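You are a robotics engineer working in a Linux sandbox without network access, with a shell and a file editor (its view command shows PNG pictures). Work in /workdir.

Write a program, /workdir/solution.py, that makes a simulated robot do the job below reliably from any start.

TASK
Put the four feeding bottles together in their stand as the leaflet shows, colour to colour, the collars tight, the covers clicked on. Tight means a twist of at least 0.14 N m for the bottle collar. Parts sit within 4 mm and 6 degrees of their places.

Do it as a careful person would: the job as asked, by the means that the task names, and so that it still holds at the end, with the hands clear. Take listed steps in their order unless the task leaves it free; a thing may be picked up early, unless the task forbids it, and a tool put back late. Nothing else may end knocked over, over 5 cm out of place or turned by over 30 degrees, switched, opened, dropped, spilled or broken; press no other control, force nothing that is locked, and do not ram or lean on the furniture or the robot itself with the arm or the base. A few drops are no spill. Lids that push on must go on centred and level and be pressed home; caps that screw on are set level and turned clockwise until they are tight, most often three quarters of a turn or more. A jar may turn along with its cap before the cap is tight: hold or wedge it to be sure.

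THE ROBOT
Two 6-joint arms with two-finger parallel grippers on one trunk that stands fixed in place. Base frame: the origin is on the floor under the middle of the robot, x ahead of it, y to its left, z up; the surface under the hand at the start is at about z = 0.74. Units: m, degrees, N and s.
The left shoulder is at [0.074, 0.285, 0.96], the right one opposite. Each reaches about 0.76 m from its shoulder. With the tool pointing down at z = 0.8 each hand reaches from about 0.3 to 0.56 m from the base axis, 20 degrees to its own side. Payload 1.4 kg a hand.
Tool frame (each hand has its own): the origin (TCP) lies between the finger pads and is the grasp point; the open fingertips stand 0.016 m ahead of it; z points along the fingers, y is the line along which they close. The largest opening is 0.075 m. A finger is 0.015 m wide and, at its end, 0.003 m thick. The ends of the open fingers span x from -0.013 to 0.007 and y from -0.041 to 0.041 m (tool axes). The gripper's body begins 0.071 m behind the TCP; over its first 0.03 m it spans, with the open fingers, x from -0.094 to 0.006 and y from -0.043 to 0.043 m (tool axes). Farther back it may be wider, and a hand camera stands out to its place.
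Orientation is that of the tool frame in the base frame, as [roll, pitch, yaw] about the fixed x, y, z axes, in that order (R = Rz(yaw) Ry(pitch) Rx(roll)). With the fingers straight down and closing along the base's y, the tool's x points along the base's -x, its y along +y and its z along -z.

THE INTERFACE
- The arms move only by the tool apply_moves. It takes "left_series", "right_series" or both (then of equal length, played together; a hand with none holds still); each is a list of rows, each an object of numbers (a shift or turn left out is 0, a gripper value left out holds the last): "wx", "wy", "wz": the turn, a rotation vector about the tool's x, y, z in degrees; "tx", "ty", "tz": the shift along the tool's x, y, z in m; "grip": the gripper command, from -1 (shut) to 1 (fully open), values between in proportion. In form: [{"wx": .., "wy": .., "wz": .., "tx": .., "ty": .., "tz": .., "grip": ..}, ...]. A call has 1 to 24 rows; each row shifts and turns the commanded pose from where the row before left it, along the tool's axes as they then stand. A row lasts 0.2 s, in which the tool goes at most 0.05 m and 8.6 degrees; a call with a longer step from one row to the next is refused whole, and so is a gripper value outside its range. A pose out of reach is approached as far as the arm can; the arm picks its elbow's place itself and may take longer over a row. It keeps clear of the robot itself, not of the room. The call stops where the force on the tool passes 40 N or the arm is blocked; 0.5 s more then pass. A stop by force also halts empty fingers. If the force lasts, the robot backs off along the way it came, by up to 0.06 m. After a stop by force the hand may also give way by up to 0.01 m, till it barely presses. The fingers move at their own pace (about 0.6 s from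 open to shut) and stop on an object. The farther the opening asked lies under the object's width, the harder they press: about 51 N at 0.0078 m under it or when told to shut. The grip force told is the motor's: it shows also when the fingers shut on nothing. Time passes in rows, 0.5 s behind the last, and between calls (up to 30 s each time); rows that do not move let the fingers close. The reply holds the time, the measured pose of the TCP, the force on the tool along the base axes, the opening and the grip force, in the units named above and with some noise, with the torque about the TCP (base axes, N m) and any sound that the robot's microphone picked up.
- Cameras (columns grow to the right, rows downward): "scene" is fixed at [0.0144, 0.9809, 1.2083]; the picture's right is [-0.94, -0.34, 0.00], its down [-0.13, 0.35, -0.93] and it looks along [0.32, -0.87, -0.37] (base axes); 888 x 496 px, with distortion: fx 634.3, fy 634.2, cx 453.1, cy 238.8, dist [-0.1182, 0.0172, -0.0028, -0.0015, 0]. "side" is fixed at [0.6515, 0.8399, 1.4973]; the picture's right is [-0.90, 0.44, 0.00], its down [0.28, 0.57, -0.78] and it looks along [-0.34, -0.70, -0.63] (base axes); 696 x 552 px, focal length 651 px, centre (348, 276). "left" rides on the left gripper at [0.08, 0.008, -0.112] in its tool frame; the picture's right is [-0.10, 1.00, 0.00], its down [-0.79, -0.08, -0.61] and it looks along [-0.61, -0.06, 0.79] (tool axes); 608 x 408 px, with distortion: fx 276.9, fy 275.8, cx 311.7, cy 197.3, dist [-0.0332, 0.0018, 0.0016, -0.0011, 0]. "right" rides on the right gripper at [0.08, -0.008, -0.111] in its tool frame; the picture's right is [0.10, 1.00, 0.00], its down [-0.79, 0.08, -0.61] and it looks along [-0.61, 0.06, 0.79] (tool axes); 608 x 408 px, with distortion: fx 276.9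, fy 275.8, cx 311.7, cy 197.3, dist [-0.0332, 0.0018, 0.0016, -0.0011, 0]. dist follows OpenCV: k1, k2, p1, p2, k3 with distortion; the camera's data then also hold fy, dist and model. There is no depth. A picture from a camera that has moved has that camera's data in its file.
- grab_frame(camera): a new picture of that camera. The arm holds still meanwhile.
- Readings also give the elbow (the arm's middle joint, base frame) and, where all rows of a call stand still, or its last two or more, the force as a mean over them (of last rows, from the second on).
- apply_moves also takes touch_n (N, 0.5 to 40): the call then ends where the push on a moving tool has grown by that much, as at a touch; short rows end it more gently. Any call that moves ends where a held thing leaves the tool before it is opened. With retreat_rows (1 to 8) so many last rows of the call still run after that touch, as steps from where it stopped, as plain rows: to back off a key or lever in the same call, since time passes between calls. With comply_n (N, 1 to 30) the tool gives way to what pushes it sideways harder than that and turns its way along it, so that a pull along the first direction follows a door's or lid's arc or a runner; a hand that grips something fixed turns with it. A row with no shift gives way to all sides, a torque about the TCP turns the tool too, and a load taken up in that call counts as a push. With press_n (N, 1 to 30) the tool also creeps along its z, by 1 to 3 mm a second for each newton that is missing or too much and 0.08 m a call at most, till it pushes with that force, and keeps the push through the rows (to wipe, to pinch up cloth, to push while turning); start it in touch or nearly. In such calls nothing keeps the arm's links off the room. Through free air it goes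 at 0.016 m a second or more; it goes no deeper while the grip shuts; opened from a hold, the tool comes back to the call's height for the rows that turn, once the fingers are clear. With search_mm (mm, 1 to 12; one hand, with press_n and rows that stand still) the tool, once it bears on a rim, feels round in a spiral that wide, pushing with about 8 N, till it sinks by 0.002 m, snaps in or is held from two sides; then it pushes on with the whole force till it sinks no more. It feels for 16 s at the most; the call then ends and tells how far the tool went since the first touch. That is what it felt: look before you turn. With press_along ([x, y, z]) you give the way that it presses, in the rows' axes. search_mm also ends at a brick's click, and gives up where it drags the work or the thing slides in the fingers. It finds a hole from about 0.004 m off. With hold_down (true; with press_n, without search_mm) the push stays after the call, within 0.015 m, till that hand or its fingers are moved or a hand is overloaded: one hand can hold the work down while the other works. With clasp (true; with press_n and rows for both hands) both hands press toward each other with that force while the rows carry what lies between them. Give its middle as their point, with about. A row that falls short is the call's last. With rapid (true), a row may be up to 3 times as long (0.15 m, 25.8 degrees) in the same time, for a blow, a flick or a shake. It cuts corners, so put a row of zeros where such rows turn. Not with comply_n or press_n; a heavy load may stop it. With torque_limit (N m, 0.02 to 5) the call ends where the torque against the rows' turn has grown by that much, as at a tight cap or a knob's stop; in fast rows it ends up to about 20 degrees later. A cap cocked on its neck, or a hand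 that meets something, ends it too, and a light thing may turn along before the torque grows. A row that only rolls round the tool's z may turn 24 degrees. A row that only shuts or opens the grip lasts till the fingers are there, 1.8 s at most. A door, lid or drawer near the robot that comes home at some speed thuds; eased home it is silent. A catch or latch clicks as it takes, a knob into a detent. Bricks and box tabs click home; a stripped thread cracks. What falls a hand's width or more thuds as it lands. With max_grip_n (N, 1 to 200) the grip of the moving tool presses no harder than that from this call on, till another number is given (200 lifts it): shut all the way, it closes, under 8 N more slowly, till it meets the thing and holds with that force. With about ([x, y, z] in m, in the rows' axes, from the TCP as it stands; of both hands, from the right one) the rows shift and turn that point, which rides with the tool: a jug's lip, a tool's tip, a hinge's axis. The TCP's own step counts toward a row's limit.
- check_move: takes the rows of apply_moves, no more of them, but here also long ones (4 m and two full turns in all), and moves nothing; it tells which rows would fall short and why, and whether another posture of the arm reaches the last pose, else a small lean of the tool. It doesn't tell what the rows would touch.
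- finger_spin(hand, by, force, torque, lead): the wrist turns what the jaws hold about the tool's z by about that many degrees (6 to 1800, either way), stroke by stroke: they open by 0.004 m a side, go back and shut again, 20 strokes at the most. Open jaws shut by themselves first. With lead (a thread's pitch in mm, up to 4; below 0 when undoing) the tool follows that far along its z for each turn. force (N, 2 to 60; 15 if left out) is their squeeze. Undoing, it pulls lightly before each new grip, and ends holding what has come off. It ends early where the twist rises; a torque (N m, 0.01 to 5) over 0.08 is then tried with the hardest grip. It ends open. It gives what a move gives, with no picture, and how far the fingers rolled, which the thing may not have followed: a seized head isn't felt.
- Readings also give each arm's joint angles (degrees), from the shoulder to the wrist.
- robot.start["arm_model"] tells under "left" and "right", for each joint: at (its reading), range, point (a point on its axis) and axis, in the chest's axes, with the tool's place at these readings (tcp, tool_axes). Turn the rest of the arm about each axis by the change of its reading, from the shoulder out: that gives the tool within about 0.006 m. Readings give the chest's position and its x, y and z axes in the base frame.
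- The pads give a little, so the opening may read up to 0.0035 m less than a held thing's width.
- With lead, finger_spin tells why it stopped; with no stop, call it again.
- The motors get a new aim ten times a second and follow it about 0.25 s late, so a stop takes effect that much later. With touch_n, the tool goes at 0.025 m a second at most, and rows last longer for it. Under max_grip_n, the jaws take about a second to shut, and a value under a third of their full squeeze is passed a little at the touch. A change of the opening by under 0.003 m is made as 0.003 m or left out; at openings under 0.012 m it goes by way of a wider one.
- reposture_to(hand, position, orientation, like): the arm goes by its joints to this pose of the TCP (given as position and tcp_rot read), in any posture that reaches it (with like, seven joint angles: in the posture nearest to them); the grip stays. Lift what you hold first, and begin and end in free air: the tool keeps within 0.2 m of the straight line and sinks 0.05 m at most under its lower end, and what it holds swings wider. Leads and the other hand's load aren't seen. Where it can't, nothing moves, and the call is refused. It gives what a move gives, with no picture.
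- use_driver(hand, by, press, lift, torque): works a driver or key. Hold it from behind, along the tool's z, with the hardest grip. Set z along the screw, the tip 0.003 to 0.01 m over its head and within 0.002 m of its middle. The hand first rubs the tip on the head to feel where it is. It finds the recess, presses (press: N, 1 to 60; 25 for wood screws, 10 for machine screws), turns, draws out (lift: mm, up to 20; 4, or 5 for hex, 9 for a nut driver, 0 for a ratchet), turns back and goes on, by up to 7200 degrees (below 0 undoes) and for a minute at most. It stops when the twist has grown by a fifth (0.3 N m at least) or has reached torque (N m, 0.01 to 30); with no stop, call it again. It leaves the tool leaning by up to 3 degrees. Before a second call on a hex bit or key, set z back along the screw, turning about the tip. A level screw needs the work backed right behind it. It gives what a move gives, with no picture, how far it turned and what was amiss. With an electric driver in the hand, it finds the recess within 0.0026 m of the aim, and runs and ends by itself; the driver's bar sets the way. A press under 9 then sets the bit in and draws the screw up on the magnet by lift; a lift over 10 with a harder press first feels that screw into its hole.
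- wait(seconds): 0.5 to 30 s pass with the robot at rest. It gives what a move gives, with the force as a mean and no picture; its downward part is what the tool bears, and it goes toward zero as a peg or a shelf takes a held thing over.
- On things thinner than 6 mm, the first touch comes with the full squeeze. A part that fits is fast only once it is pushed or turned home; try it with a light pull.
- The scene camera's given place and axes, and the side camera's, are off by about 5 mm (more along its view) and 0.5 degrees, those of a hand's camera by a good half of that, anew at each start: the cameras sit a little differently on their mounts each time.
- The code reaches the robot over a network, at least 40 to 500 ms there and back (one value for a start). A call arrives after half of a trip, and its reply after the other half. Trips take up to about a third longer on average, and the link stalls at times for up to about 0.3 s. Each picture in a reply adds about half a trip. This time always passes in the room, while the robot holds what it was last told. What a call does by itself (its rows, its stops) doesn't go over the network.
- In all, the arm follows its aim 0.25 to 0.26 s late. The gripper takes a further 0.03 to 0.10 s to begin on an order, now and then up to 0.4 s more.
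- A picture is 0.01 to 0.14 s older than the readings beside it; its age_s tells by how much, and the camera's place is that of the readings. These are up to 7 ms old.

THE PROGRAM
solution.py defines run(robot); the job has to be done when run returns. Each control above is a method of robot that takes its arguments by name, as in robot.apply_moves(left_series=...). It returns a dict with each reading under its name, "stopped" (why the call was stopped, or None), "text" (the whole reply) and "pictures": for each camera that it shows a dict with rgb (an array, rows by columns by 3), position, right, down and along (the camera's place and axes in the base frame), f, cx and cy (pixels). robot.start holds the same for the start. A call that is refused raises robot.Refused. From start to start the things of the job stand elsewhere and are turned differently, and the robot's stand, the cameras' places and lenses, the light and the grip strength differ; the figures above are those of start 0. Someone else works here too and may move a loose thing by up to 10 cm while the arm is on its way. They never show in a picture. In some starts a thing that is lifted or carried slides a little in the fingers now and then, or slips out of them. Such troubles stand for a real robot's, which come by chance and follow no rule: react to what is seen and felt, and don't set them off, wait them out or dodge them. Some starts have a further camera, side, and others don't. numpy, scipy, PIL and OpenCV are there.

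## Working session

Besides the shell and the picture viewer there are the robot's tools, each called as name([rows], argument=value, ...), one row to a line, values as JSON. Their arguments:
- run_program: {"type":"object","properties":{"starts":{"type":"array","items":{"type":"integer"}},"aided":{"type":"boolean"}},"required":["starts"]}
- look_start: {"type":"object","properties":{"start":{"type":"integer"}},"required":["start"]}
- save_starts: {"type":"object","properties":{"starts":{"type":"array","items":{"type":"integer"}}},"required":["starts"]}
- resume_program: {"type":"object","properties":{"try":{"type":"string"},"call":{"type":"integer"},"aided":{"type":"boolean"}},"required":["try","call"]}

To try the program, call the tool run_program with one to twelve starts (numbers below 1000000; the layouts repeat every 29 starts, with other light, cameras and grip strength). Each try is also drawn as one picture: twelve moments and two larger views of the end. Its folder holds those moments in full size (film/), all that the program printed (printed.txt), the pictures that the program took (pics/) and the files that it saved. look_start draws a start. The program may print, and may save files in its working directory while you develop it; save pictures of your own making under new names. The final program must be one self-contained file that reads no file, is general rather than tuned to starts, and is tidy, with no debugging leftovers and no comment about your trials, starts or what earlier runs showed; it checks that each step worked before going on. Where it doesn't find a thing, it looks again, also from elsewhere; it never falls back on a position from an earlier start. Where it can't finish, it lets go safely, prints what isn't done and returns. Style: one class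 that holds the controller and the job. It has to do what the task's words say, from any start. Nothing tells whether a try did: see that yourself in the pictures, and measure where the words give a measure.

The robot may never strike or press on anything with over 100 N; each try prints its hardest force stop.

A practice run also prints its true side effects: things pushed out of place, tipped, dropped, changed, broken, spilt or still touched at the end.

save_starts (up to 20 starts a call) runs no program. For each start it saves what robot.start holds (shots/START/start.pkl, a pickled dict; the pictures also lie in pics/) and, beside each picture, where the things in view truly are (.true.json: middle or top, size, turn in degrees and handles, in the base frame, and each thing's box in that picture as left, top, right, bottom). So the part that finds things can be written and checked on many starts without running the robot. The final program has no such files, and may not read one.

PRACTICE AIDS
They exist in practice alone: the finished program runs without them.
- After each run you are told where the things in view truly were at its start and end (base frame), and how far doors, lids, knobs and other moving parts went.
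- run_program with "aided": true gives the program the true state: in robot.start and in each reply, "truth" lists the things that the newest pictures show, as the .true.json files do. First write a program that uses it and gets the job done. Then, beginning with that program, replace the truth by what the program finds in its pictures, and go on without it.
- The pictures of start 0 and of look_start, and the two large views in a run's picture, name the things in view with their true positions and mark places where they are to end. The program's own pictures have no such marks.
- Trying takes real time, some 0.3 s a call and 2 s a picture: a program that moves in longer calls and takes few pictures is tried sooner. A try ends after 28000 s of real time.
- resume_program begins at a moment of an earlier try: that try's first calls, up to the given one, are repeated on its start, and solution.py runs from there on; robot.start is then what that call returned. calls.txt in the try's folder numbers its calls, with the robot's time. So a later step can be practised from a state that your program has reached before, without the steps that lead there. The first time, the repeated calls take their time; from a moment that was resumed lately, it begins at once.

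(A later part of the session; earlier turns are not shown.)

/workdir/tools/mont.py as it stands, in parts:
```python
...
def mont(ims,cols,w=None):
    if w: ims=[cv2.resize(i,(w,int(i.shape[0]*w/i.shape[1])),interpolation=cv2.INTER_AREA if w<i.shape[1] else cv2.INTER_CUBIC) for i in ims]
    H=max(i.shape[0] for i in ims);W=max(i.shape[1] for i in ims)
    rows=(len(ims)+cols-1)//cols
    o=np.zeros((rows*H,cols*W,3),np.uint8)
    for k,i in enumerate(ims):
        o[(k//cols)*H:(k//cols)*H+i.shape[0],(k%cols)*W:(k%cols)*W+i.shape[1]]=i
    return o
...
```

run_program(starts=[0], aided=true)

```text
start 0: the program ran to its end; ended at 18 s after 20 calls; force stops 0; side effects: none; picture: runs/003_start0/film.png
truly, at the start (base frame, m): bottle stand middle [0.485, 0.007, 0.758], turned 92.0 degrees; feeding bottle middle [0.377, 0.393, 0.802], turned 113.0 degrees; vent tube middle [0.35, 0.144, 0.751], turned 105.0 degrees; latex teat middle [0.261, -0.043, 0.76], turned -26.0 degrees; feeding bottle middle [0.267, 0.358, 0.802], turned 8.0 degrees; vent tube middle [0.261, 0.285, 0.755], turned -76.0 degrees; latex teat middle [0.266, -0.214, 0.76], turned -95.0 degrees; feeding bottle middle [0.33, 0.531, 0.802], turned 142.0 degrees; vent tube middle [0.315, 0.022, 0.751], turned -99.0 degrees; latex teat middle [0.255, -0.343, 0.76], turned -34.0 degrees; feeding bottle middle [0.578, 0.316, 0.802], turned 16.0 degrees; vent tube middle [0.218, 0.085, 0.751], turned -172.0 degrees; latex teat middle [0.429, -0.444, 0.76], turned -121.0 degrees; bottle collar middle [0.461, -0.371, 0.75], turned 150.0 degrees; teat cover middle [0.522, -0.462, 0.765], turned -146.0 degrees; bottle collar middle [0.592, -0.362, 0.75], turned -1.0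 degrees
truly, at the end (base frame, m): bottle stand middle [0.485, 0.007, 0.758], turned 92.0 degrees; feeding bottle middle [0.377, 0.393, 0.802], turned 113.0 degrees; vent tube middle [0.35, 0.144, 0.751], turned 105.0 degrees; latex teat middle [0.261, -0.043, 0.76], turned -26.0 degrees; feeding bottle middle [0.267, 0.358, 0.802], turned 8.0 degrees; vent tube middle [0.261, 0.285, 0.755], turned -76.0 degrees; latex teat middle [0.266, -0.214, 0.76], turned -95.0 degrees; feeding bottle middle [0.33, 0.531, 0.802], turned 142.0 degrees; vent tube middle [0.315, 0.022, 0.751], turned -99.0 degrees; latex teat middle [0.255, -0.343, 0.76], turned -34.0 degrees; feeding bottle middle [0.578, 0.316, 0.802], turned 16.0 degrees; vent tube middle [0.218, 0.085, 0.751], turned -172.0 degrees; latex teat middle [0.429, -0.444, 0.76], turned -121.0 degrees; bottle collar middle [0.461, -0.371, 0.75], turned 150.0 degrees; teat cover middle [0.522, -0.462, 0.765], turned -146.0 degrees; bottle collar middle [0.592, -0.362, 0.75], turned -1.0 degrees
: -172.0, 'tilt': 82, 'foot_top_z': [0.727, 0.775]}, {'name': 'latex teat', 'centre': [0.429, -0.444, 0.76], 'size': [0.034, 0.033, 0.04], 'yaw': -121.0, 'tilt': 0, 'foot_top_z': [0.74, 0.78]}, {'name': 'bottle collar', 'centre': [0.461, -0.371, 0.75], 'size': [0.048, 0.048, 0.021], 'yaw': 150.0, 'tilt': 0, 'foot_top_z': [0.74, 0.761]}, {'name': 'teat cover', 'centre': [0.522, -0.462, 0.765], 'size': [0.049, 0.049, 0.051], 'yaw': -146.0, 'tilt': 0, 'foot_top_z': [0.74, 0.791]}, {'name': 'bottle collar', 'centre': [0.592, -0.362, 0.75], 'size': [0.048, 0.048, 0.021], 'yaw': -1.0, 'tilt': 0, 'foot_top_z': [0.74, 0.761]}]
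== check real 0.26 pics None
{'stopped': None, 'right hand would fall short': 'row 1 (row 1: joint 4 at its end (1 is at the shoulder); short by 0.183 m and 0.0 degrees; no clear posture reaches the last pose from here)'}
right hand would fall short: row 1 (row 1: joint 4 at its end (1 is at the shoulder); short by 0.183 m and 0.0 degrees; no clear posture reaches the last pose from here)
== pitch real 1.34 pics None
{'stopped': None, 'time_s': 14.5, 'right_position': [0.3977, -0.3007, 0.8986], 'right_tcp_rot': [179.5, 47.7, 179.6], 'right_force': [2.6, 0.5, 0.4], 'right_torque': [-0.02, 0.06, 0.03], 'right_finger_gap': 0.0749, 'right_gripper_force': 0.0, 'right_joint angles': [-0.4, -10.6, 0.0, 144.5, -1.5, 89.5, 0.0], 'right_elbow': [0.031, -0.3001, 1.2189], "right joints allow a turn about the tool's z of": [120.0, -120.0]}
== shut real 0.73 pics None
{'stopped': None, 'time_s': 15.8, 'right_position': [0.3977, -0.3003, 0.8985], 'right_tcp_rot': [179.6, 47.6, 179.8], 'right_force': [-0.6, 0.2, -0.4], 'right_mean force': [-0.44, 0.21, -0.19], 'right_torque': [0.02, 0.01, 0.01], 'right_finger_gap': 0.0, 'right_gripper_force': 33.5, 'right_joint angles': [-0.3, -10.6, 0.0, 144.5, -1.5, 89.5, -0.1], 'right_elbow': [0.031, -0.3001, 1.2189], "right joints allow a turn about the tool's z of": [120.0, -120.0]}
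== grab real 1.19 pics ['right']
{'stopped': None, 'taken': ''}
== grab real 0.70 pics ['side']
{'stopped': None, 'taken': ''}
== wait real 0.94 pics None
{'stopped': None, 'time_s': 17.9, 'right_position': [0.3977, -0.3003, 0.8984], 'right_tcp_rot': [179.6, 47.6, 179.8], 'right_force': [0.0, 0.8, -0.1], 'right_mean force': [-0.1, 0.01, -0.01], 'right_torque': [-0.02, 0.03, 0.02], 'right_finger_gap': 0.0, 'right_gripper_force': 33.7, 'right_joint angles': [-0.3, -10.6, 0.0, 144.5, -1.5, 89.5, -0.1], 'right_elbow': [0.031, -0.3001, 1.2189]}
```

```bash
cd /workdir; ls -R runs/003_start0 | head -50; cut -c1-420 runs/003_start0/printed.txt | head -80; cat runs/003_start0/calls.txt | cut -c1-200
```

```text
runs/003_start0:
calls.txt
film
film.png
pics
printed.txt
solution.py

runs/003_start0/film:
00_0s.png
01_0s.png
02_5s.png
03_5s.png
04_5s.png
05_10s.png
06_10s.png
07_16s.png
08_16s.png
09_16s.png
10_18s.png
11_18s.png

runs/003_start0/pics:
000_left.json
000_left.png
000_right.json
000_right.png
000_scene.json
000_scene.png
000_side.json
000_side.png
016_right.json
016_right.png
021_right.json
021_right.png
022_side.json
022_side.png
/workdir/runs/003_start0 ['.link', 'solution.py', 'printed.txt', 'pics'] 2 ['Refused', 'start']
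== still real 0.94 pics None
{'stopped': None, 'time_s': 1.1, 'right_position': [0.3977, -0.3008, 0.9591], 'right_tcp_rot': [179.8, -0.2, 179.9], 'right_force': [-0.2, -0.6, -0.2], 'right_mean force': [-0.16, 0.16, -0.29], 'right_torque': [-0.02, 0.01, 0.0], 'right_finger_gap': 0.0749, 'right_gripper_force': 0.1, 'right_joint angles': [-0.2, 24.6, 0.0, 79.3, 76.2, 89.8, -0.1], 'right_elbow': [0.19, -0.3001, 1.2001], "right joints allow a turn ab
time_s: 1.1
left_position: [0.2728, 0.0211, 0.9613]
left_tcp_rot: [-179.9, 0.3, 179.9]
left_force: [0.2, 0.2, 0.2]
left_mean force: [-0.4, 0.08, 0.1]
left_torque: [0.02, 0.0, 0.03]
left_finger_gap: 0.0749
left_gripper_force: 0.1
left_joint angles: [47.5, 23.7, 0.0, 80.1, 76.0, 90.2, 47.3]
left_elbow: [0.145, 0.2073, 1.202]
right_position: [0.3977, -0.3008, 0.9591]
right_tcp_rot: [179.8, -0.2, 179.9]
right_force: [-0.2, -0.6, -0.2]
right_mean force: [-0.16, 0.16, -0.29]
right_torque: [-0.02, 0.01, 0.0]
right_finger_gap: 0.0749
right_gripper_force: 0.1
right_joint angles: [-0.2, 24.6, 0.0, 79.3, 76.2, 89.8, -0.1]
right_elbow: [0.19, -0.3001, 1.2001]
right joints allow a turn about the tool's z of: [120.0, -120.0]
chest position: [-0.0, 0.0001, 0.9601]
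chest axes: [[1.0, 0.0, 0.0], [0.0, 1.0, 0.0], [0.0, 0.0, 1.0]]
dict_keys(['stopped', 'text', 'time_s', 'left_position', 'left_tcp_rot', 'left_force', 'left_mean force', 'left_torque', 'left_finger_gap', 'left_gripper_force', 'left_joint angles', 'left_elbow', 'right_position', 'right_tcp_rot', 'right_force', 'right_mean force', 'right_torque', 'right_finger_gap', 'right_gripper_force', 'right_joint angles', 'right_elbow', "right joints allow a turn about the tool's z of", 'chest
[{'name': 'bottle stand', 'centre': [0.485, 0.007, 0.758], 'size': [0.36, 0.088, 0.036], 'yaw': 92.0, 'tilt': 0, 'foot_top_z': [0.74, 0.776]}, {'name': 'feeding bottle', 'centre': [0.377, 0.393, 0.802], 'size': [0.05, 0.05, 0.124], 'yaw': 113.0, 'tilt': 0, 'foot_top_z': [0.74, 0.864]}, {'name': 'vent tube', 'centre': [0.35, 0.144, 0.751], 'size': [0.034, 0.034, 0.098], 'yaw': 105.0, 'tilt': 82, 'foot_top_z': [0.724, 
== down 6 real 1.37 pics None
{'stopped': None, 'time_s': 2.4, 'right_position': [0.3978, -0.3006, 0.901], 'right_tcp_rot': [179.8, 0.1, 179.9], 'right_force': [-0.2, -0.8, 1.3], 'right_torque': [0.04, 0.02, 0.04], 'right_finger_gap': 0.0749, 'right_gripper_force': 0.1, 'right_joint angles': [-0.2, 26.0, 0.0, 90.6, 63.3, 89.8, -0.1], 'right_elbow': [0.1959, -0.3001, 1.197], "right joints allow a turn about the tool's z of": [120.0, -120.0]}
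== still real 0.97 pics None
{'stopped': None, 'time_s': 3.4, 'right_position': [0.3975, -0.3008, 0.9008], 'right_tcp_rot': [179.8, 0.1, 179.9], 'right_force': [0.3, 0.1, 1.6], 'right_mean force': [0.54, -0.11, 0.3], 'right_torque': [-0.01, -0.01, 0.01], 'right_finger_gap': 0.0749, 'right_gripper_force': 0.0, 'right_joint angles': [-0.2, 25.9, 0.0, 90.7, 63.3, 89.8, -0.1], 'right_elbow': [0.1959, -0.3001, 1.197], "right joints allow a turn about
== x 1mm real 0.60 pics None
{'stopped': None, 'time_s': 4.3, 'right_position': [0.3971, -0.3006, 0.9006], 'right_tcp_rot': [179.8, 0.0, -180.0], 'right_force': [0.3, 0.0, -0.4], 'right_torque': [-0.02, -0.01, -0.02], 'right_finger_gap': 0.0749, 'right_gripper_force': 0.0, 'right_joint angles': [-0.2, 25.9, 0.0, 90.8, 63.3, 89.8, -0.1], 'right_elbow': [0.1951, -0.3, 1.1971], "right joints allow a turn about the tool's z of": [120.0, -120.0]}
== x 1mm real 0.68 pics None
{'stopped': None, 'time_s': 5.2, 'right_position': [0.3955, -0.3004, 0.899], 'right_tcp_rot': [179.8, -0.3, 180.0], 'right_force': [1.9, -0.1, -0.2], 'right_torque': [-0.01, 0.03, 0.0], 'right_finger_gap': 0.0749, 'right_gripper_force': 0.2, 'right_joint angles': [-0.1, 25.9, 0.0, 91.2, 63.2, 89.8, -0.1], 'right_elbow': [0.1951, -0.3, 1.1971], "right joints allow a turn about the tool's z of": [120.0, -120.0]}
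== x 1mm real 1.44 pics None
{'stopped': None, 'time_s': 6.1, 'right_position': [0.3939, -0.3006, 0.8991], 'right_tcp_rot': [179.8, -0.5, 180.0], 'right_force': [2.2, -0.3, -0.2], 'right_torque': [0.0, -0.02, -0.02], 'right_finger_gap': 0.0749, 'right_gripper_force': 0.1, 'right_joint angles': [-0.2, 25.7, 0.0, 91.6, 63.2, 89.8, -0.1], 'right_elbow': [0.1952, -0.3002, 1.1982], "right joints allow a turn about the tool's z of": [120.0, -120.0]}
== x 1mm real 0.78 pics None
{'stopped': None, 'time_s': 7.0, 'right_position': [0.3931, -0.3007, 0.8986], 'right_tcp_rot': [179.8, -0.5, 179.9], 'right_force': [2.0, -0.2, 1.1], 'right_torque': [0.02, 0.05, 0.01], 'right_finger_gap': 0.0749, 'right_gripper_force': 0.0, 'right_joint angles': [-0.2, 25.6, 0.0, 91.8, 63.1, 89.8, -0.1], 'right_elbow': [0.194, -0.3002, 1.1982], "right joints allow a turn about the tool's z of": [120.0, -120.0]}
== x 1mm real 0.81 pics None
{'stopped': None, 'time_s': 7.8, 'right_position': [0.3919, -0.3006, 0.8983], 'right_tcp_rot': [179.8, -0.5, 180.0], 'right_force': [2.0, -0.1, -0.3], 'right_torque': [-0.02, 0.02, -0.02], 'right_finger_gap': 0.0749, 'right_gripper_force': 0.0, 'right_joint angles': [-0.2, 25.3, 0.0, 92.3, 62.9, 89.8, -0.1], 'right_elbow': [0.193, -0.3002, 1.1993], "right joints allow a turn about the tool's z of": [120.0, -120.0]}
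== x -1mm real 0.78 pics None
{'stopped': None, 'time_s': 8.7, 'right_position': [0.3918, -0.3007, 0.8983], 'right_tcp_rot': [179.8, -0.5, 179.9], 'right_force': [0.7, -0.7, -0.2], 'right_torque': [0.0, 0.02, 0.01], 'right_finger_gap': 0.0749, 'right_gripper_force': 0.0, 'right_joint angles': [-0.2, 25.4, 0.0, 92.2, 62.9, 89.8, -0.1], 'right_elbow': [0.193, -0.3002, 1.1993], "right joints allow a turn about the tool's z of": [120.0, -120.0]}
== x -1mm real 0.94 pics None
{'stopped': None, 'time_s': 9.6, 'right_position': [0.3926, -0.3006, 0.8987], 'right_tcp_rot': [179.8, -0.4, 180.0], 'right_force': [-1.8, -0.5, -0.9], 'right_torque': [0.02, -0.02, -0.05], 'right_finger_gap': 0.0749, 'right_gripper_force': 0.1, 'right_joint angles': [-0.2, 25.4, 0.0, 92.1, 62.9, 89.8, -0.1], 'right_elbow': [0.193, -0.3002, 1.1993], "right joints allow a turn about the tool's z of": [120.0, -120.0]}
== x -1mm real 0.85 pics None
{'stopped': None, 'time_s': 10.4, 'right_position': [0.3948, -0.3005, 0.8997], 'right_tcp_rot': [179.8, -0.1, 180.0], 'right_force': [-5.8, 0.3, -1.4], 'right_torque': [-0.01, -0.04, 0.0], 'right_finger_gap': 0.0749, 'right_gripper_force': 0.1, 'right_joint angles': [-0.2, 25.6, 0.0, 91.6, 63.0, 89.8, -0.1], 'right_elbow': [0.1941, -0.3, 1.198], "right joints allow a turn about the tool's z of": [120.0, -120.0]}
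== x -1mm real 1.24 pics None
{'stopped': None, 'time_s': 11.3, 'right_position': [0.3957, -0.3007, 0.8997], 'right_tcp_rot': [179.8, 0.0, 179.9], 'right_force': [-1.3, 0.2, -0.6], 'right_torque': [-0.01, 0.02, 0.02], 'right_finger_gap': 0.0749, 'right_gripper_force': 0.0, 'right_joint angles': [-0.2, 25.7, 0.0, 91.4, 63.0, 89.8, -0.1], 'right_elbow': [0.1941, -0.3, 1.198], "right joints allow a turn about the tool's z of": [120.0, -120.0]}
== x -1mm real 0.53 pics None
{'stopped': None, 'time_s': 12.2, 'right_position': [0.3973, -0.3003, 0.8994], 'right_tcp_rot': [179.8, 0.0, 180.0], 'right_force': [-1.8, 0.9, -0.4], 'right_torque': [-0.06, -0.01, 0.02], 'right_finger_gap': 0.0749, 'right_gripper_force': 0.0, 'right_joint angles': [-0.2, 26.0, 0.0, 91.0, 63.0, 89.8, -0.1], 'right_elbow': [0.196, -0.3, 1.1971], "right joints allow a turn about the tool's z of": [120.0, -120.0]}
== grab real 0.79 pics ['right']
{'stopped': None, 'taken': ''}
taken
[{'name': 'bottle stand', 'centre': [0.485, 0.007, 0.758], 'size': [0.36, 0.088, 0.036], 'yaw': 92.0, 'tilt': 0, 'foot_top_z': [0.74, 0.776]}, {'name': 'feeding bottle', 'centre': [0.377, 0.393, 0.802], 'size': [0.05, 0.05, 0.124], 'yaw': 113.0, 'tilt': 0, 'foot_top_z': [0.74, 0.864]}, {'name': 'vent tube', 'centre': [0.35, 0.144, 0.751], 'size': [0.034, 0.034, 0.098], 'yaw': 105.0, 'tilt': 82, 'foot_top_z': [0.724, 
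== check real 0.26 pics None
{'stopped': None, 'right hand would fall short': 'row 1 (row 1: joint 4 at its end (1 is at the shoulder); short by 0.183 m and 0.0 degrees; no clear posture reaches the last pose from here)'}
right hand would fall short: row 1 (row 1: joint 4 at its end (1 is at the shoulder); short by 0.183 m and 0.0 degrees; no clear posture reaches the last pose from here)
== pitch real 1.34 pics None
{'stopped': None, 'time_s': 14.5, 'right_position': [0.3977, -0.3007, 0.8986], 'right_tcp_rot': [179.5, 47.7, 179.6], 'right_force': [2.6, 0.5, 0.4], 'right_torque': [-0.02, 0.06, 0.03], 'right_finger_gap': 0.0749, 'right_gripper_force': 0.0, 'right_joint angles': [-0.4, -10.6, 0.0, 144.5, -1.5, 89.5, 0.0], 'right_elbow': [0.031, -0.3001, 1.2189], "right joints allow a turn about the tool's z of": [120.0, -120.0]}
== shut real 0.73 pics None
{'stopped': None, 'time_s': 15.8, 'right_position': [0.3977, -0.3003, 0.8985], 'right_tcp_rot': [179.6, 47.6, 179.8], 'right_force': [-0.6, 0.2, -0.4], 'right_mean force': [-0.44, 0.21, -0.19], 'right_torque': [0.02, 0.01, 0.01], 'right_finger_gap': 0.0, 'right_gripper_force': 33.5, 'right_joint angles': [-0.3, -10.6, 0.0, 144.5, -1.5, 89.5, -0.1], 'right_elbow': [0.031, -0.3001, 1.2189], "right joints allow a turn a
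== grab real 1.19 pics ['right']
{'stopped': None, 'taken': ''}
== grab real 0.70 pics ['side']
{'stopped': None, 'taken': ''}
== wait real 0.94 pics None
{'stopped': None, 'time_s': 17.9, 'right_position': [0.3977, -0.3003, 0.8984], 'right_tcp_rot': [179.6, 47.6, 179.8], 'right_force': [0.0, 0.8, -0.1], 'right_mean force': [-0.1, 0.01, -0.01], 'right_torque': [-0.02, 0.03, 0.02], 'right_finger_gap': 0.0, 'right_gripper_force': 33.7, 'right_joint angles': [-0.3, -10.6, 0.0, 144.5, -1.5, 89.5, -0.1], 'right_elbow': [0.031, -0.3001, 1.2189]}
1 1.1 s apply_moves
2 2.4 s apply_moves
3 3.4 s apply_moves
4 4.3 s apply_moves
5 5.2 s apply_moves
6 6.1 s apply_moves
7 7.0 s apply_moves
8 7.8 s apply_moves
9 8.7 s apply_moves
10 9.6 s apply_moves
11 10.4 s apply_moves
12 11.3 s apply_moves
13 12.2 s apply_moves
14 12.4 s grab_frame
15 12.6 s check_move
16 14.5 s apply_moves
17 15.8 s apply_moves
18 15.9 s grab_frame
19 16.2 s grab_frame
20 17.9 s wait
```

View /workdir/runs/003_start0/film.png

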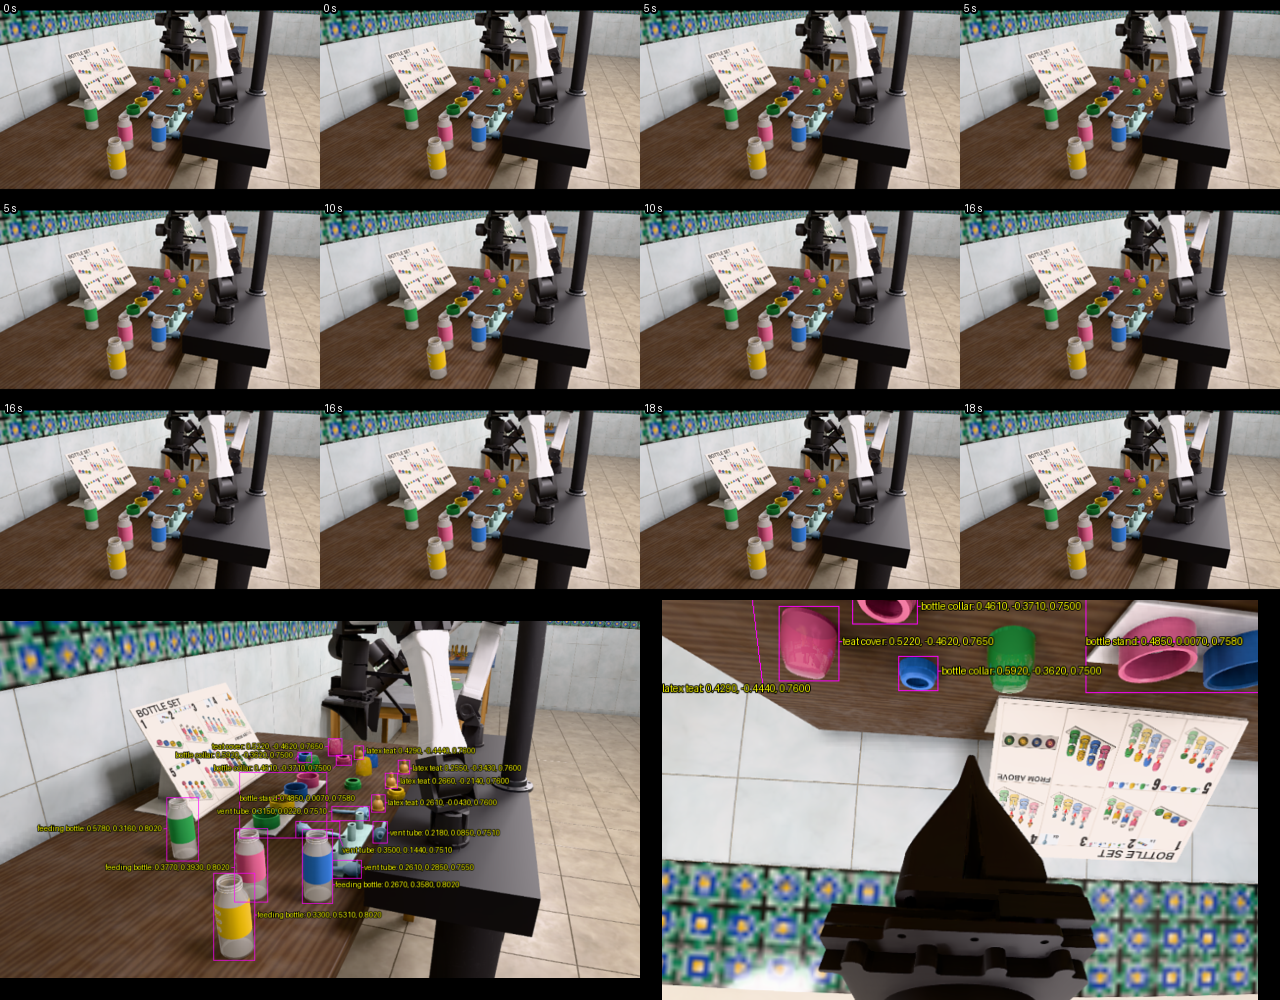

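```bash
cd /workdir; mkdir -p lib; cat > lib/kin.py <<'E'
import numpy as np
from scipy.spatial.transform import Rotation as Rot
D=np.pi/180
SIGN={'left':-1,'right':1}
L1,L2,L3,BEND=0.264,0.2522,0.0741,13.76*D
WR=np.array([0.0443,0,0.166])
def rx(a): c,s=np.cos(a),np.sin(a); return np.array([[1,0,0],[0,c,-s],[0,s,c]])
def ry(a): c,s=np.cos(a),np.sin(a); return np.array([[c,0,s],[0,1,0],[-s,0,c]])
def rz(a): c,s=np.cos(a),np.sin(a); return np.array([[c,-s,0],[s,c,0],[0,0,1]])
def base(h): return np.array([0.06,-0.3*SIGN[h],0.96])
def canon(h,q):
    s=SIGN[h]; return np.array([s*q[0],q[1],q[3],q[4],s*(q[5]-90),s*q[6]])*D
def fk(h,a):
    p=a[1]+a[2]+a[3]; e=a[1]+a[2]-BEND
    Z=rz(a[0]); R=Z@ry(p)@rx(a[4])@rz(a[5])
    w=base(h)+Z@np.array([0.02+L1*np.sin(a[1])+L2*np.sin(e)+L3*np.sin(p),0,L1*np.cos(a[1])+L2*np.cos(e)+L3*np.cos(p)])
    return w+R@WR,R
LO=np.array([-148,-88,2,-88,-88,-118])*D; HI=np.array([148,118,175,88,88,118])*D
def ik(h,P,R):
    w=P-R@WR-base(h); a0=np.arctan2(w[1],w[0]); M=rz(-a0)@R
    a4=-np.arcsin(np.clip(M[1,2],-1,1)); p=np.arctan2(M[0,2],M[2,2])%(2*np.pi); a5=np.arctan2(M[1,0],M[1,1])
    u=np.hypot(w[0],w[1])-0.02-L3*np.sin(p); v=w[2]-L3*np.cos(p)
    d=np.hypot(u,v); c=(d*d-L1*L1-L2*L2)/(2*L1*L2)
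    if abs(c)>1: return None
    b=np.arccos(c); a1=np.arctan2(u,v)-np.arctan2(L2*np.sin(b),L1+L2*np.cos(b)); a2=b+BEND
    a=np.array([a0,a1,a2,p-a1-a2,a4,a5])
    return a if (a>LO).all() and (a<HI).all() else None
def pose(r,h): return np.array(r[h+'_position']),Rot.from_euler('xyz',r[h+'_tcp_rot'],degrees=True).as_matrix()
def tool(az,tilt,roll=0): return rz(az*D)@ry(np.pi-tilt*D)@rz(roll*D)
E
cat > lib/mot.py <<'E'
import numpy as np,pickle,os
from kin import *
class M:
    def __init__(s,robot): s.robot=robot; s.r=robot.start; s.n=0; s.log=[]
    def call(s,name,**k):
        r=getattr(s.robot,name)(**k)
        if 'time_s' in r: s.r=r
        if r.get('stopped'): print('STOP',name,r['stopped'])
        return r
    def pose(s,h): return pose(s.r,h)
    def rows(s,h,poses,grip=None):
        P,R=s.pose(h); out=[]
        for p,r in poses:
            t=R.T@(p-P); w=Rot.from_matrix(R.T@r).as_rotvec(degrees=True)
            row=dict(zip(('tx','ty','tz','wx','wy','wz'),map(float,[*t,*w])))
            if grip is not None: row['grip']=grip
            out.append(row); P,R=p,r
        return out
    def line(s,h,P1,R1=None,step=0.04,astep=8,grip=None,**k):
        P,R=s.pose(h); P1=np.array(P1,float)
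        if R1 is None: R1=R
        w=Rot.from_matrix(R.T@R1).as_rotvec()
        n=int(max(1,np.ceil(np.linalg.norm(P1-P)/step),np.ceil(np.linalg.norm(w)/D/astep)))
        rows=s.rows(h,[(P+(P1-P)*i/n,R@Rot.from_rotvec(w*i/n).as_matrix()) for i in range(1,n+1)],grip)
        for i in range(0,n,24):
            r=s.call('apply_moves',**{h+'_series':rows[i:i+24]},**k)
            if r['stopped']: break
        return r
    def joint(s,h,P1,R1,grip=None):
        a0=canon(h,s.r[h+'_joint angles']); a1=ik(h,np.array(P1,float),R1)
        if a1 is None: print('no ik',h,P1); return None
        n=1
        while True:
            ps=[fk(h,a0+(a1-a0)*i/n) for i in range(1,n+1)]
            rows=s.rows(h,ps,grip)
            if all(np.linalg.norm([r['tx'],r['ty'],r['tz']])<0.045 and np.linalg.norm([r['wx'],r['wy'],r['wz']])<8.3 for r in rows): break
            n+=1
        for i in range(0,n,24): r=s.call('apply_moves',**{h+'_series':rows[i:i+24]})
        return r
    def grip(s,h,g,**k): return s.call('apply_moves',**{h+'_series':[{'grip':g}]},**k)
    def snap(s,cam,tag=''):
        r=s.robot.grab_frame(camera=cam); p=r['pictures'][cam]
        d=dict(cam=cam,tag=tag,pic=p,r={k:v for k,v in s.r.items() if k not in('pictures','text','truth')},truth=r.get('truth'))
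        os.makedirs('d',exist_ok=True); pickle.dump(d,open('d/%03d.pkl'%s.n,'wb')); s.n+=1
        return d
E
python3 - <<'E'
import sys;sys.path.insert(0,'lib')
from kin import *;import pickle
E=[]
for s in range(29):
    st=pickle.load(open(f'shots/{s}/start.pkl','rb'))
    for h in SIGN:
        a=canon(h,st[h+'_joint angles']);P,R=fk(h,a);p,r=pose(st,h)
        pic=st['pictures'][h];C=np.stack([pic['right'],pic['down'],pic['along']],1)
        E.append([*(P-p)*1000,*Rot.from_matrix(R.T@r).as_rotvec(degrees=True),np.abs(ik(h,P,R)-a).max()])
        if s<4: print(h,(r.T@(pic['position']-p)).round(4),(r.T@C).T.round(3).tolist(),pic['f'],pic['cx'],pic['cy'],pic['dist'])
print(np.mean(E,0).round(2),np.std(E,0).round(2))
E
cat > solution.py <<'E'
import sys;sys.path.insert(0,'/workdir/lib')
from mot import *
def run(robot):
    m=M(robot); rng=np.random.default_rng(1)
    pickle.dump(robot.start,open('start.pkl','wb'))
    for h in ('left','right'):
        s=SIGN[h]; m.joint(h,[0.2,-0.55*s,1.02],tool(-60*s,10))
    for h in ('left','right'):
        s=SIGN[h]; n=0
        while n<22:
            P=np.array([rng.uniform(0.27,0.56),-s*rng.uniform(-0.08,0.45),rng.uniform(0.94,1.0) if h=='left' else rng.uniform(0.86,0.98)])
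            if h=='right' and P[1]>-0.1: P[2]=max(P[2],0.93)
            az=np.arctan2(P[1]+0.3*s,P[0]-0.06)/D
            R=tool(az+rng.uniform(-40,40),rng.uniform(-15,25),rng.uniform(-60,60))
            if ik(h,P,R) is None: continue
            n+=1; r=m.joint(h,P,R); m.call('wait',seconds=0.5)
            p,rr=m.pose(h); print(h,n,((p-P)*1000).round(1),Rot.from_matrix(rr@R.T).as_rotvec(degrees=True).round(1),m.r[h+'_force'])
            m.snap(h)
        m.joint(h,[0.2,-0.55*s,1.02],tool(-60*s,10))
    m.snap('scene');m.snap('side')
    print('.'*1500)
E
```

```text
left [ 0.0808  0.0082 -0.111 ] [[-0.098, 0.995, -0.001], [-0.788, -0.078, -0.611], [-0.608, -0.06, 0.792]] 276.9 311.7 197.3 [-0.0332  0.0018  0.0016 -0.0011  0.    ]
right [ 0.0804 -0.0074 -0.1117] [[0.098, 0.995, -0.0], [-0.787, 0.078, -0.612], [-0.609, 0.06, 0.79]] 276.9 311.7 197.3 [-0.0332  0.0018  0.0016 -0.0011  0.    ]
left [ 0.0803  0.007  -0.1111] [[-0.099, 0.995, 0.001], [-0.788, -0.078, -0.611], [-0.608, -0.061, 0.791]] 276.9 311.7 197.3 [-0.0332  0.0018  0.0016 -0.0011  0.    ]
right [ 0.0804 -0.0082 -0.1116] [[0.097, 0.995, -0.001], [-0.787, 0.076, -0.612], [-0.609, 0.06, 0.791]] 276.9 311.7 197.3 [-0.0332  0.0018  0.0016 -0.0011  0.    ]
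left [ 0.081   0.0077 -0.111 ] [[-0.097, 0.995, -0.0], [-0.787, -0.077, -0.612], [-0.61, -0.059, 0.791]] 276.9 311.7 197.3 [-0.0332  0.0018  0.0016 -0.0011  0.    ]
right [ 0.0804 -0.0079 -0.1119] [[0.097, 0.995, -0.001], [-0.787, 0.076, -0.612], [-0.609, 0.06, 0.791]] 276.9 311.7 197.3 [-0.0332  0.0018  0.0016 -0.0011  0.    ]
left [ 0.0792  0.0083 -0.1112] [[-0.097, 0.995, -0.0], [-0.786, -0.077, -0.613], [-0.61, -0.059, 0.79]] 276.9 311.7 197.3 [-0.0332  0.0018  0.0016 -0.0011  0.    ]
right [ 0.0796 -0.008  -0.1117] [[0.098, 0.995, -0.001], [-0.787, 0.077, -0.612], [-0.609, 0.061, 0.791]] 276.9 311.7 197.3 [-0.0332  0.0018  0.0016 -0.0011  0.    ]
[-0.27  0.04  0.19  0.01  0.01  0.01  0.  ] [0.23 0.18 0.18 0.04 0.06 0.05 0.  ]
```

run_program(starts=[0,3,8], aided=true)

```text
start 0: the program ran to its end; ended at 192 s after 138 calls; force stops 0; side effects: none; picture: runs/004_start0/film.png
truly, at the start (base frame, m): bottle stand middle [0.485, 0.007, 0.758], turned 92.0 degrees; feeding bottle middle [0.377, 0.393, 0.802], turned 113.0 degrees; vent tube middle [0.35, 0.144, 0.751], turned 105.0 degrees; latex teat middle [0.261, -0.043, 0.76], turned -26.0 degrees; feeding bottle middle [0.267, 0.358, 0.802], turned 8.0 degrees; vent tube middle [0.261, 0.285, 0.755], turned -76.0 degrees; latex teat middle [0.266, -0.214, 0.76], turned -95.0 degrees; feeding bottle middle [0.33, 0.531, 0.802], turned 142.0 degrees; vent tube middle [0.315, 0.022, 0.751], turned -99.0 degrees; latex teat middle [0.255, -0.343, 0.76], turned -34.0 degrees; feeding bottle middle [0.578, 0.316, 0.802], turned 16.0 degrees; vent tube middle [0.218, 0.085, 0.751], turned -172.0 degrees; latex teat middle [0.429, -0.444, 0.76], turned -121.0 degrees; bottle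 collar middle [0.461, -0.371, 0.75], turned 150.0 degrees; teat cover middle [0.522, -0.462, 0.765], turned -146.0 degrees; bottle collar middle [0.592, -0.362, 0.75], turned -1.0 degrees
truly, at the end (base frame, m): bottle stand middle [0.485, 0.007, 0.758], turned 92.0 degrees; feeding bottle middle [0.377, 0.393, 0.802], turned 113.0 degrees; vent tube middle [0.35, 0.144, 0.751], turned 105.0 degrees; latex teat middle [0.261, -0.043, 0.76], turned -26.0 degrees; feeding bottle middle [0.267, 0.358, 0.802], turned 8.0 degrees; vent tube middle [0.261, 0.285, 0.755], turned -76.0 degrees; latex teat middle [0.266, -0.214, 0.76], turned -95.0 degrees; feeding bottle middle [0.33, 0.531, 0.802], turned 142.0 degrees; vent tube middle [0.315, 0.022, 0.751], turned -99.0 degrees; latex teat middle [0.255, -0.343, 0.76], turned -34.0 degrees; feeding bottle middle [0.578, 0.316, 0.802], turned 16.0 degrees; vent tube middle [0.218, 0.085, 0.751], turned -172.0 degrees; latex teat middle [0.429, -0.444, 0.76], turned -121.0 degrees; bottle collar middle [0.461, -0.371, 0.75], turned 150.0 degrees; teat cover middle [0.522, -0.462, 0.765], turned -146.0 degrees; bottle collar middle [0.592, -0.362, 0.75], turned -1.0 degrees
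1.3 -0.9 -2.7] [0.2 0.2 0. ] [1.5, 0.2, 0.1]
right 7 [-1.5  0.1  3.1] [ 0.2 -0.3 -0.3] [0.0, 0.0, -0.2]
right 8 [4.1 2.2 0.9] [-0.2 -0.2  0.6] [-0.2, -0.9, -0.1]
right 9 [-1.7 -0.4 -1. ] [ 0.1  0.6 -0.4] [1.5, 0.9, -1.0]
right 10 [ 1.1 -0.3 -0.5] [-0.1 -0.1  0.4] [1.2, 0.2, 0.5]
right 11 [-0.2 -0.6  4.7] [ 0.1 -0.1 -0.1] [1.4, 1.2, 0.5]
right 12 [-1.5 -0.6 -8.5] [-0.1  0.9  0. ] [-1.5, 0.1, -0.5]
right 13 [0.4 1.2 6.9] [ 0.1 -1.2  0.2] [-1.5, 0.7, -0.4]
right 14 [ 1.4 -0.5 -1.1] [ 0.   0.4 -0.4] [0.7, -0.5, -0.3]
right 15 [0.4 0.1 1.5] [-0.  -0.3 -0. ] [-1.9, -1.2, -0.4]
right 16 [-2.8 -0.2 -4.8] [-0.   0.4  0.3] [0.3, 2.0, 0.2]
right 17 [ 0.3 -0.2  1.9] [-0.2 -0.4 -0.1] [0.5, -0.3, 0.2]
right 18 [-1.1 -1.   4.2] [ 0.2  0.3 -0.4] [-0.4, -0.4, 0.5]
right 19 [ 0.5  3.  -1.7] [-0.4  0.1  0.1] [1.8, 0.7, 0.7]
right 20 [ 0.1 -1.5  1.5] [ 0.5 -0.3  0.2] [-0.8, -0.8, -0.4]
right 21 [ 1.4  0.1 -0.7] [-0.2 -0.1  0.2] [-1.7, 0.1, -0.8]
right 22 [ 1.  -1.9  0.6] [0.  0.1 0.2] [-1.3, -1.0, -0.8]
.........................................................................................................................................................................................................................................................................................................................................................................................................................................................................................................................................................................................................................................................................................................................................................................................................................................................................................................................................................................................................................................................................................................................................................................................................................................................................................................................................................................................................................................................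...................................................................................................

start 3: the program ran to its end; ended at 191 s after 138 calls; force stops 0; side effects: none; picture: runs/004_start3/film.png
truly, at the start (base frame, m): bottle stand middle [0.44, 0.038, 0.758], turned -88.0 degrees; feeding bottle middle [0.325, 0.442, 0.802], turned 176.0 degrees; vent tube middle [0.421, 0.355, 0.751], turned -65.0 degrees; latex teat middle [0.543, 0.109, 0.76], turned 129.0 degrees; feeding bottle middle [0.479, 0.53, 0.802], turned -6.0 degrees; vent tube middle [0.326, 0.187, 0.755], turned -34.0 degrees; latex teat middle [0.555, -0.149, 0.76], turned 66.0 degrees; feeding bottle middle [0.568, 0.184, 0.802], turned 39.0 degrees; vent tube middle [0.267, 0.356, 0.751], turned -49.0 degrees; latex teat middle [0.337, 0.009, 0.76], turned 25.0 degrees; feeding bottle middle [0.566, 0.337, 0.802], turned 174.0 degrees; vent tube middle [0.244, 0.217, 0.755], turned -61.0 degrees; latex teat middle [0.663, -0.147, 0.76], turned 168.0 degrees; bottle collar middle [0.345, -0.258, 0.75], turned -89.0 degrees; teat cover middle [0.476, -0.214, 0.765], turned -95.0 degrees; bottle collar middle [0.346, -0.398, 0.75], turned -3.0 degrees
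truly, at the end (base frame, m): bottle stand middle [0.44, 0.038, 0.758], turned -88.0 degrees; feeding bottle middle [0.325, 0.442, 0.802], turned 176.0 degrees; vent tube middle [0.421, 0.355, 0.751], turned -65.0 degrees; latex teat middle [0.543, 0.109, 0.76], turned 129.0 degrees; feeding bottle middle [0.479, 0.53, 0.802], turned -6.0 degrees; vent tube middle [0.326, 0.187, 0.755], turned -34.0 degrees; latex teat middle [0.555, -0.149, 0.76], turned 66.0 degrees; feeding bottle middle [0.568, 0.184, 0.802], turned 39.0 degrees; vent tube middle [0.267, 0.356, 0.751], turned -49.0 degrees; latex teat middle [0.337, 0.009, 0.76], turned 25.0 degrees; feeding bottle middle [0.566, 0.337, 0.802], turned 174.0 degrees; vent tube middle [0.244, 0.217, 0.755], turned -61.0 degrees; latex teat middle [0.663, -0.147, 0.76], turned 168.0 degrees; bottle collar middle [0.345, -0.258, 0.75], turned -89.0 degrees; teat cover middle [0.476, -0.214, 0.765], turned -95.0 degrees; bottle collar middle [0.346, -0.398, 0.75], turned -3.0 degrees
.4 -1.1] [0.2 0.2 0. ] [0.9, 1.4, -0.1]
right 7 [ 3.1 -1.1  2.4] [ 0.2 -0.3 -0. ] [-1.1, -2.0, -1.4]
right 8 [3.4 2.5 3.8] [-0.3 -0.5  0.4] [-1.0, 0.9, 1.2]
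right 9 [-1.8  0.1 -3.9] [-0.   1.  -0.5] [0.9, 0.8, 1.2]
right 10 [ 1.1 -1.  -0. ] [-0.2 -0.1  0.2] [1.9, 0.9, -0.4]
right 11 [31.6  6.4 -1.8] [ 1.6 -8.   0.1] [-7.5, -1.2, -4.3]
right 12 [-29.8  -5.4  19.3] [-1.6  7.5  0.3] [3.7, -0.4, 0.9]
right 13 [-3.1  1.3 -2. ] [ 0.4 -0.1 -0.1] [0.8, -0.2, -0.9]
right 14 [ 1.7 -1.2  0.7] [-0.1  0.4 -0.5] [1.4, 0.3, 0.1]
right 15 [ 2.  -0.9  1.7] [ 0.2 -0.7 -0.1] [-2.4, -0.5, -0.6]
right 16 [-6.6  2.4  0.3] [-0.3  0.7  0.4] [0.9, 1.0, 1.0]
right 17 [ 2.1 -3.2 -1.8] [ 0.2 -0.3  0. ] [1.7, 0.5, -0.1]
right 18 [0.2 1.  1.9] [ 0.2 -0.2 -0.4] [-1.2, -0.5, -0.3]
right 19 [ 0.7 -1.   3.2] [-0.5  0.2 -0.1] [1.5, 0.2, 0.1]
right 20 [-1.9  1.4 -2.1] [ 0.4 -0.   0.2] [0.2, -0.9, 0.8]
right 21 [0.7 0.4 0.6] [ 0.1 -0.2  0.4] [-0.9, 0.2, -0.3]
right 22 [ 1.9 -1.  -0.2] [ 0.1 -0.2 -0.1] [-1.8, -1.7, -0.6]
............................................................................................................................................................................................................................................................................................................................................................................................................................................................................................................................................................................................................................................................................................................................................................................................................................................................................................................................................................................................................................................................................................................................................................................................................................................................................................................................................................................................................................................................................................................................................................

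start 8: the program ran to its end; ended at 177 s after 138 calls; force stops 0; side effects: none; picture: runs/004_start8/film.png
truly, at the start (base frame, m): bottle stand middle [0.516, 0.044, 0.758], turned -91.0 degrees; feeding bottle middle [0.502, 0.504, 0.802], turned 113.0 degrees; vent tube middle [0.411, 0.199, 0.755], turned -26.0 degrees; latex teat middle [0.435, -0.3, 0.76], turned 120.0 degrees; feeding bottle middle [0.415, 0.421, 0.802], turned 43.0 degrees; vent tube middle [0.619, 0.158, 0.751], turned 91.0 degrees; latex teat middle [0.72, -0.053, 0.76], turned -128.0 degrees; feeding bottle middle [0.655, 0.35, 0.802], turned 130.0 degrees; vent tube middle [0.329, 0.146, 0.755], turned -65.0 degrees; latex teat middle [0.412, -0.096, 0.76], turned 46.0 degrees; feeding bottle middle [0.478, 0.309, 0.802], turned -86.0 degrees; vent tube middle [0.628, 0.251, 0.751], turned 20.0 degrees; latex teat middle [0.369, -0.013, 0.76], turned 101.0 degrees; bottle collar middle [0.685, -0.165, 0.75], turned 60.0 degrees; teat cover middle [0.545, -0.387, 0.765], turned -67.0 degrees; bottle collar middle [0.678, 0.034, 0.75], turned -41.0 degrees
truly, at the end (base frame, m): bottle stand middle [0.516, 0.044, 0.758], turned -91.0 degrees; feeding bottle middle [0.502, 0.504, 0.802], turned 113.0 degrees; vent tube middle [0.411, 0.199, 0.755], turned -26.0 degrees; latex teat middle [0.435, -0.3, 0.76], turned 120.0 degrees; feeding bottle middle [0.415, 0.421, 0.802], turned 43.0 degrees; vent tube middle [0.619, 0.158, 0.751], turned 91.0 degrees; latex teat middle [0.72, -0.053, 0.76], turned -128.0 degrees; feeding bottle middle [0.655, 0.35, 0.802], turned 130.0 degrees; vent tube middle [0.329, 0.146, 0.755], turned -65.0 degrees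; latex teat middle [0.412, -0.096, 0.76], turned 46.0 degrees; feeding bottle middle [0.478, 0.309, 0.802], turned -86.0 degrees; vent tube middle [0.628, 0.251, 0.751], turned 20.0 degrees; latex teat middle [0.369, -0.013, 0.76], turned 101.0 degrees; bottle collar middle [0.685, -0.165, 0.75], turned 60.0 degrees; teat cover middle [0.545, -0.387, 0.765], turned -67.0 degrees; bottle collar middle [0.678, 0.034, 0.75], turned -41.0 degrees
 -2.7  2.2] [ 0.2 -0.   0.3] [0.1, 0.0, -0.2]
right 7 [-0.5 -0.5 -0.9] [ 0.  -0.2 -0.5] [-1.2, -1.6, -0.9]
right 8 [3.8 1.9 1.5] [-0.5 -0.2  0.6] [0.8, -0.1, 1.5]
right 9 [-4.1 -2.2 -2.6] [ 0.3  0.6 -0.3] [-0.3, -0.1, 0.0]
right 10 [2.3 0.7 0.2] [-0.1 -0.1  0.5] [0.3, 1.1, -0.1]
right 11 [-2.7 -0.9 -8.1] [-0.2  1.2 -0.1] [6.8, 1.4, -0.2]
right 12 [-3.4 -0.4  1.4] [ 0.1 -0.3 -0.2] [-3.3, -0.5, -0.6]
right 13 [5.3 2.5 7.1] [ 0.2 -1.1 -0.1] [-0.7, 0.2, 0.6]
right 14 [ 1.4 -0.9 -0.5] [ 0.1  0.1 -0.2] [1.0, 0.5, 0.6]
right 15 [-3.4 -3.9  1.6] [-0.1  0.1  0. ] [-1.4, -1.3, -0.1]
right 16 [-1.   3.3 -3.1] [-0.2  0.   0.3] [0.5, 1.7, 0.7]
right 17 [ 1.  -0.6 -1.4] [ 0.1 -0.   0.1] [0.3, 0.9, 0.0]
right 18 [-0.5 -0.6  2.6] [ 0.2 -0.  -0.2] [-1.1, -0.5, -1.0]
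right 19 [ 2.9  1.2 -2.4] [-0.4  0.1 -0.1] [2.4, 0.2, -0.1]
right 20 [-1.  -0.1  1.1] [ 0.3 -0.1  0. ] [0.0, 0.4, -0.1]
right 21 [-1.6  0.6  1.2] [ 0.  -0.3  0.1] [-2.2, -0.4, 0.6]
right 22 [ 1.7 -1.5  2.1] [0.  0.1 0.3] [-1.7, -0.7, 0.2]
............................................................................................................................................................................................................................................................................................................................................................................................................................................................................................................................................................................................................................................................................................................................................................................................................................................................................................................................................................................................................................................................................................................................................................................................................................................................................................................................................................................................................................................................................................................................................................
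```

```bash
cd /workdir; ls runs/004_start0/pics | grep png | tr '\n' ' ' | cut -c1-400; python3 - <<'E'
import pickle,cv2,sys
sys.path.insert(0,'tools');from mont import mont
ims=[]
for i in list(range(0,22,2))+list(range(22,44,2)):
    d=pickle.load(open('runs/004_start0/d/%03d.pkl'%i,'rb'));im=d['pic']['rgb'][...,::-1].copy();cv2.putText(im,str(i),(5,30),0,1,(0,255,255),2);ims.append(im)
print(d['truth'][0])
cv2.imwrite('v/a.png',mont(ims[:20],4,456))
E
```

```text
000_left.png 000_right.png 000_scene.png 000_side.png 006_left.png 010_left.png 014_left.png 018_left.png 021_left.png 025_left.png 029_left.png 032_left.png 036_left.png 040_left.png 044_left.png 047_left.png 051_left.png 055_left.png 059_left.png 063_left.png 066_left.png 070_left.png 073_left.png 077_left.png 081_left.png 084_left.png 089_right.png 093_right.png 096_right.png 100_right.png 103_
{'name': 'bottle stand', 'centre': [0.485, 0.007, 0.758], 'size': [0.36, 0.088, 0.036], 'yaw': 92.0, 'tilt': 0, 'foot_top_z': [0.74, 0.776]}
```

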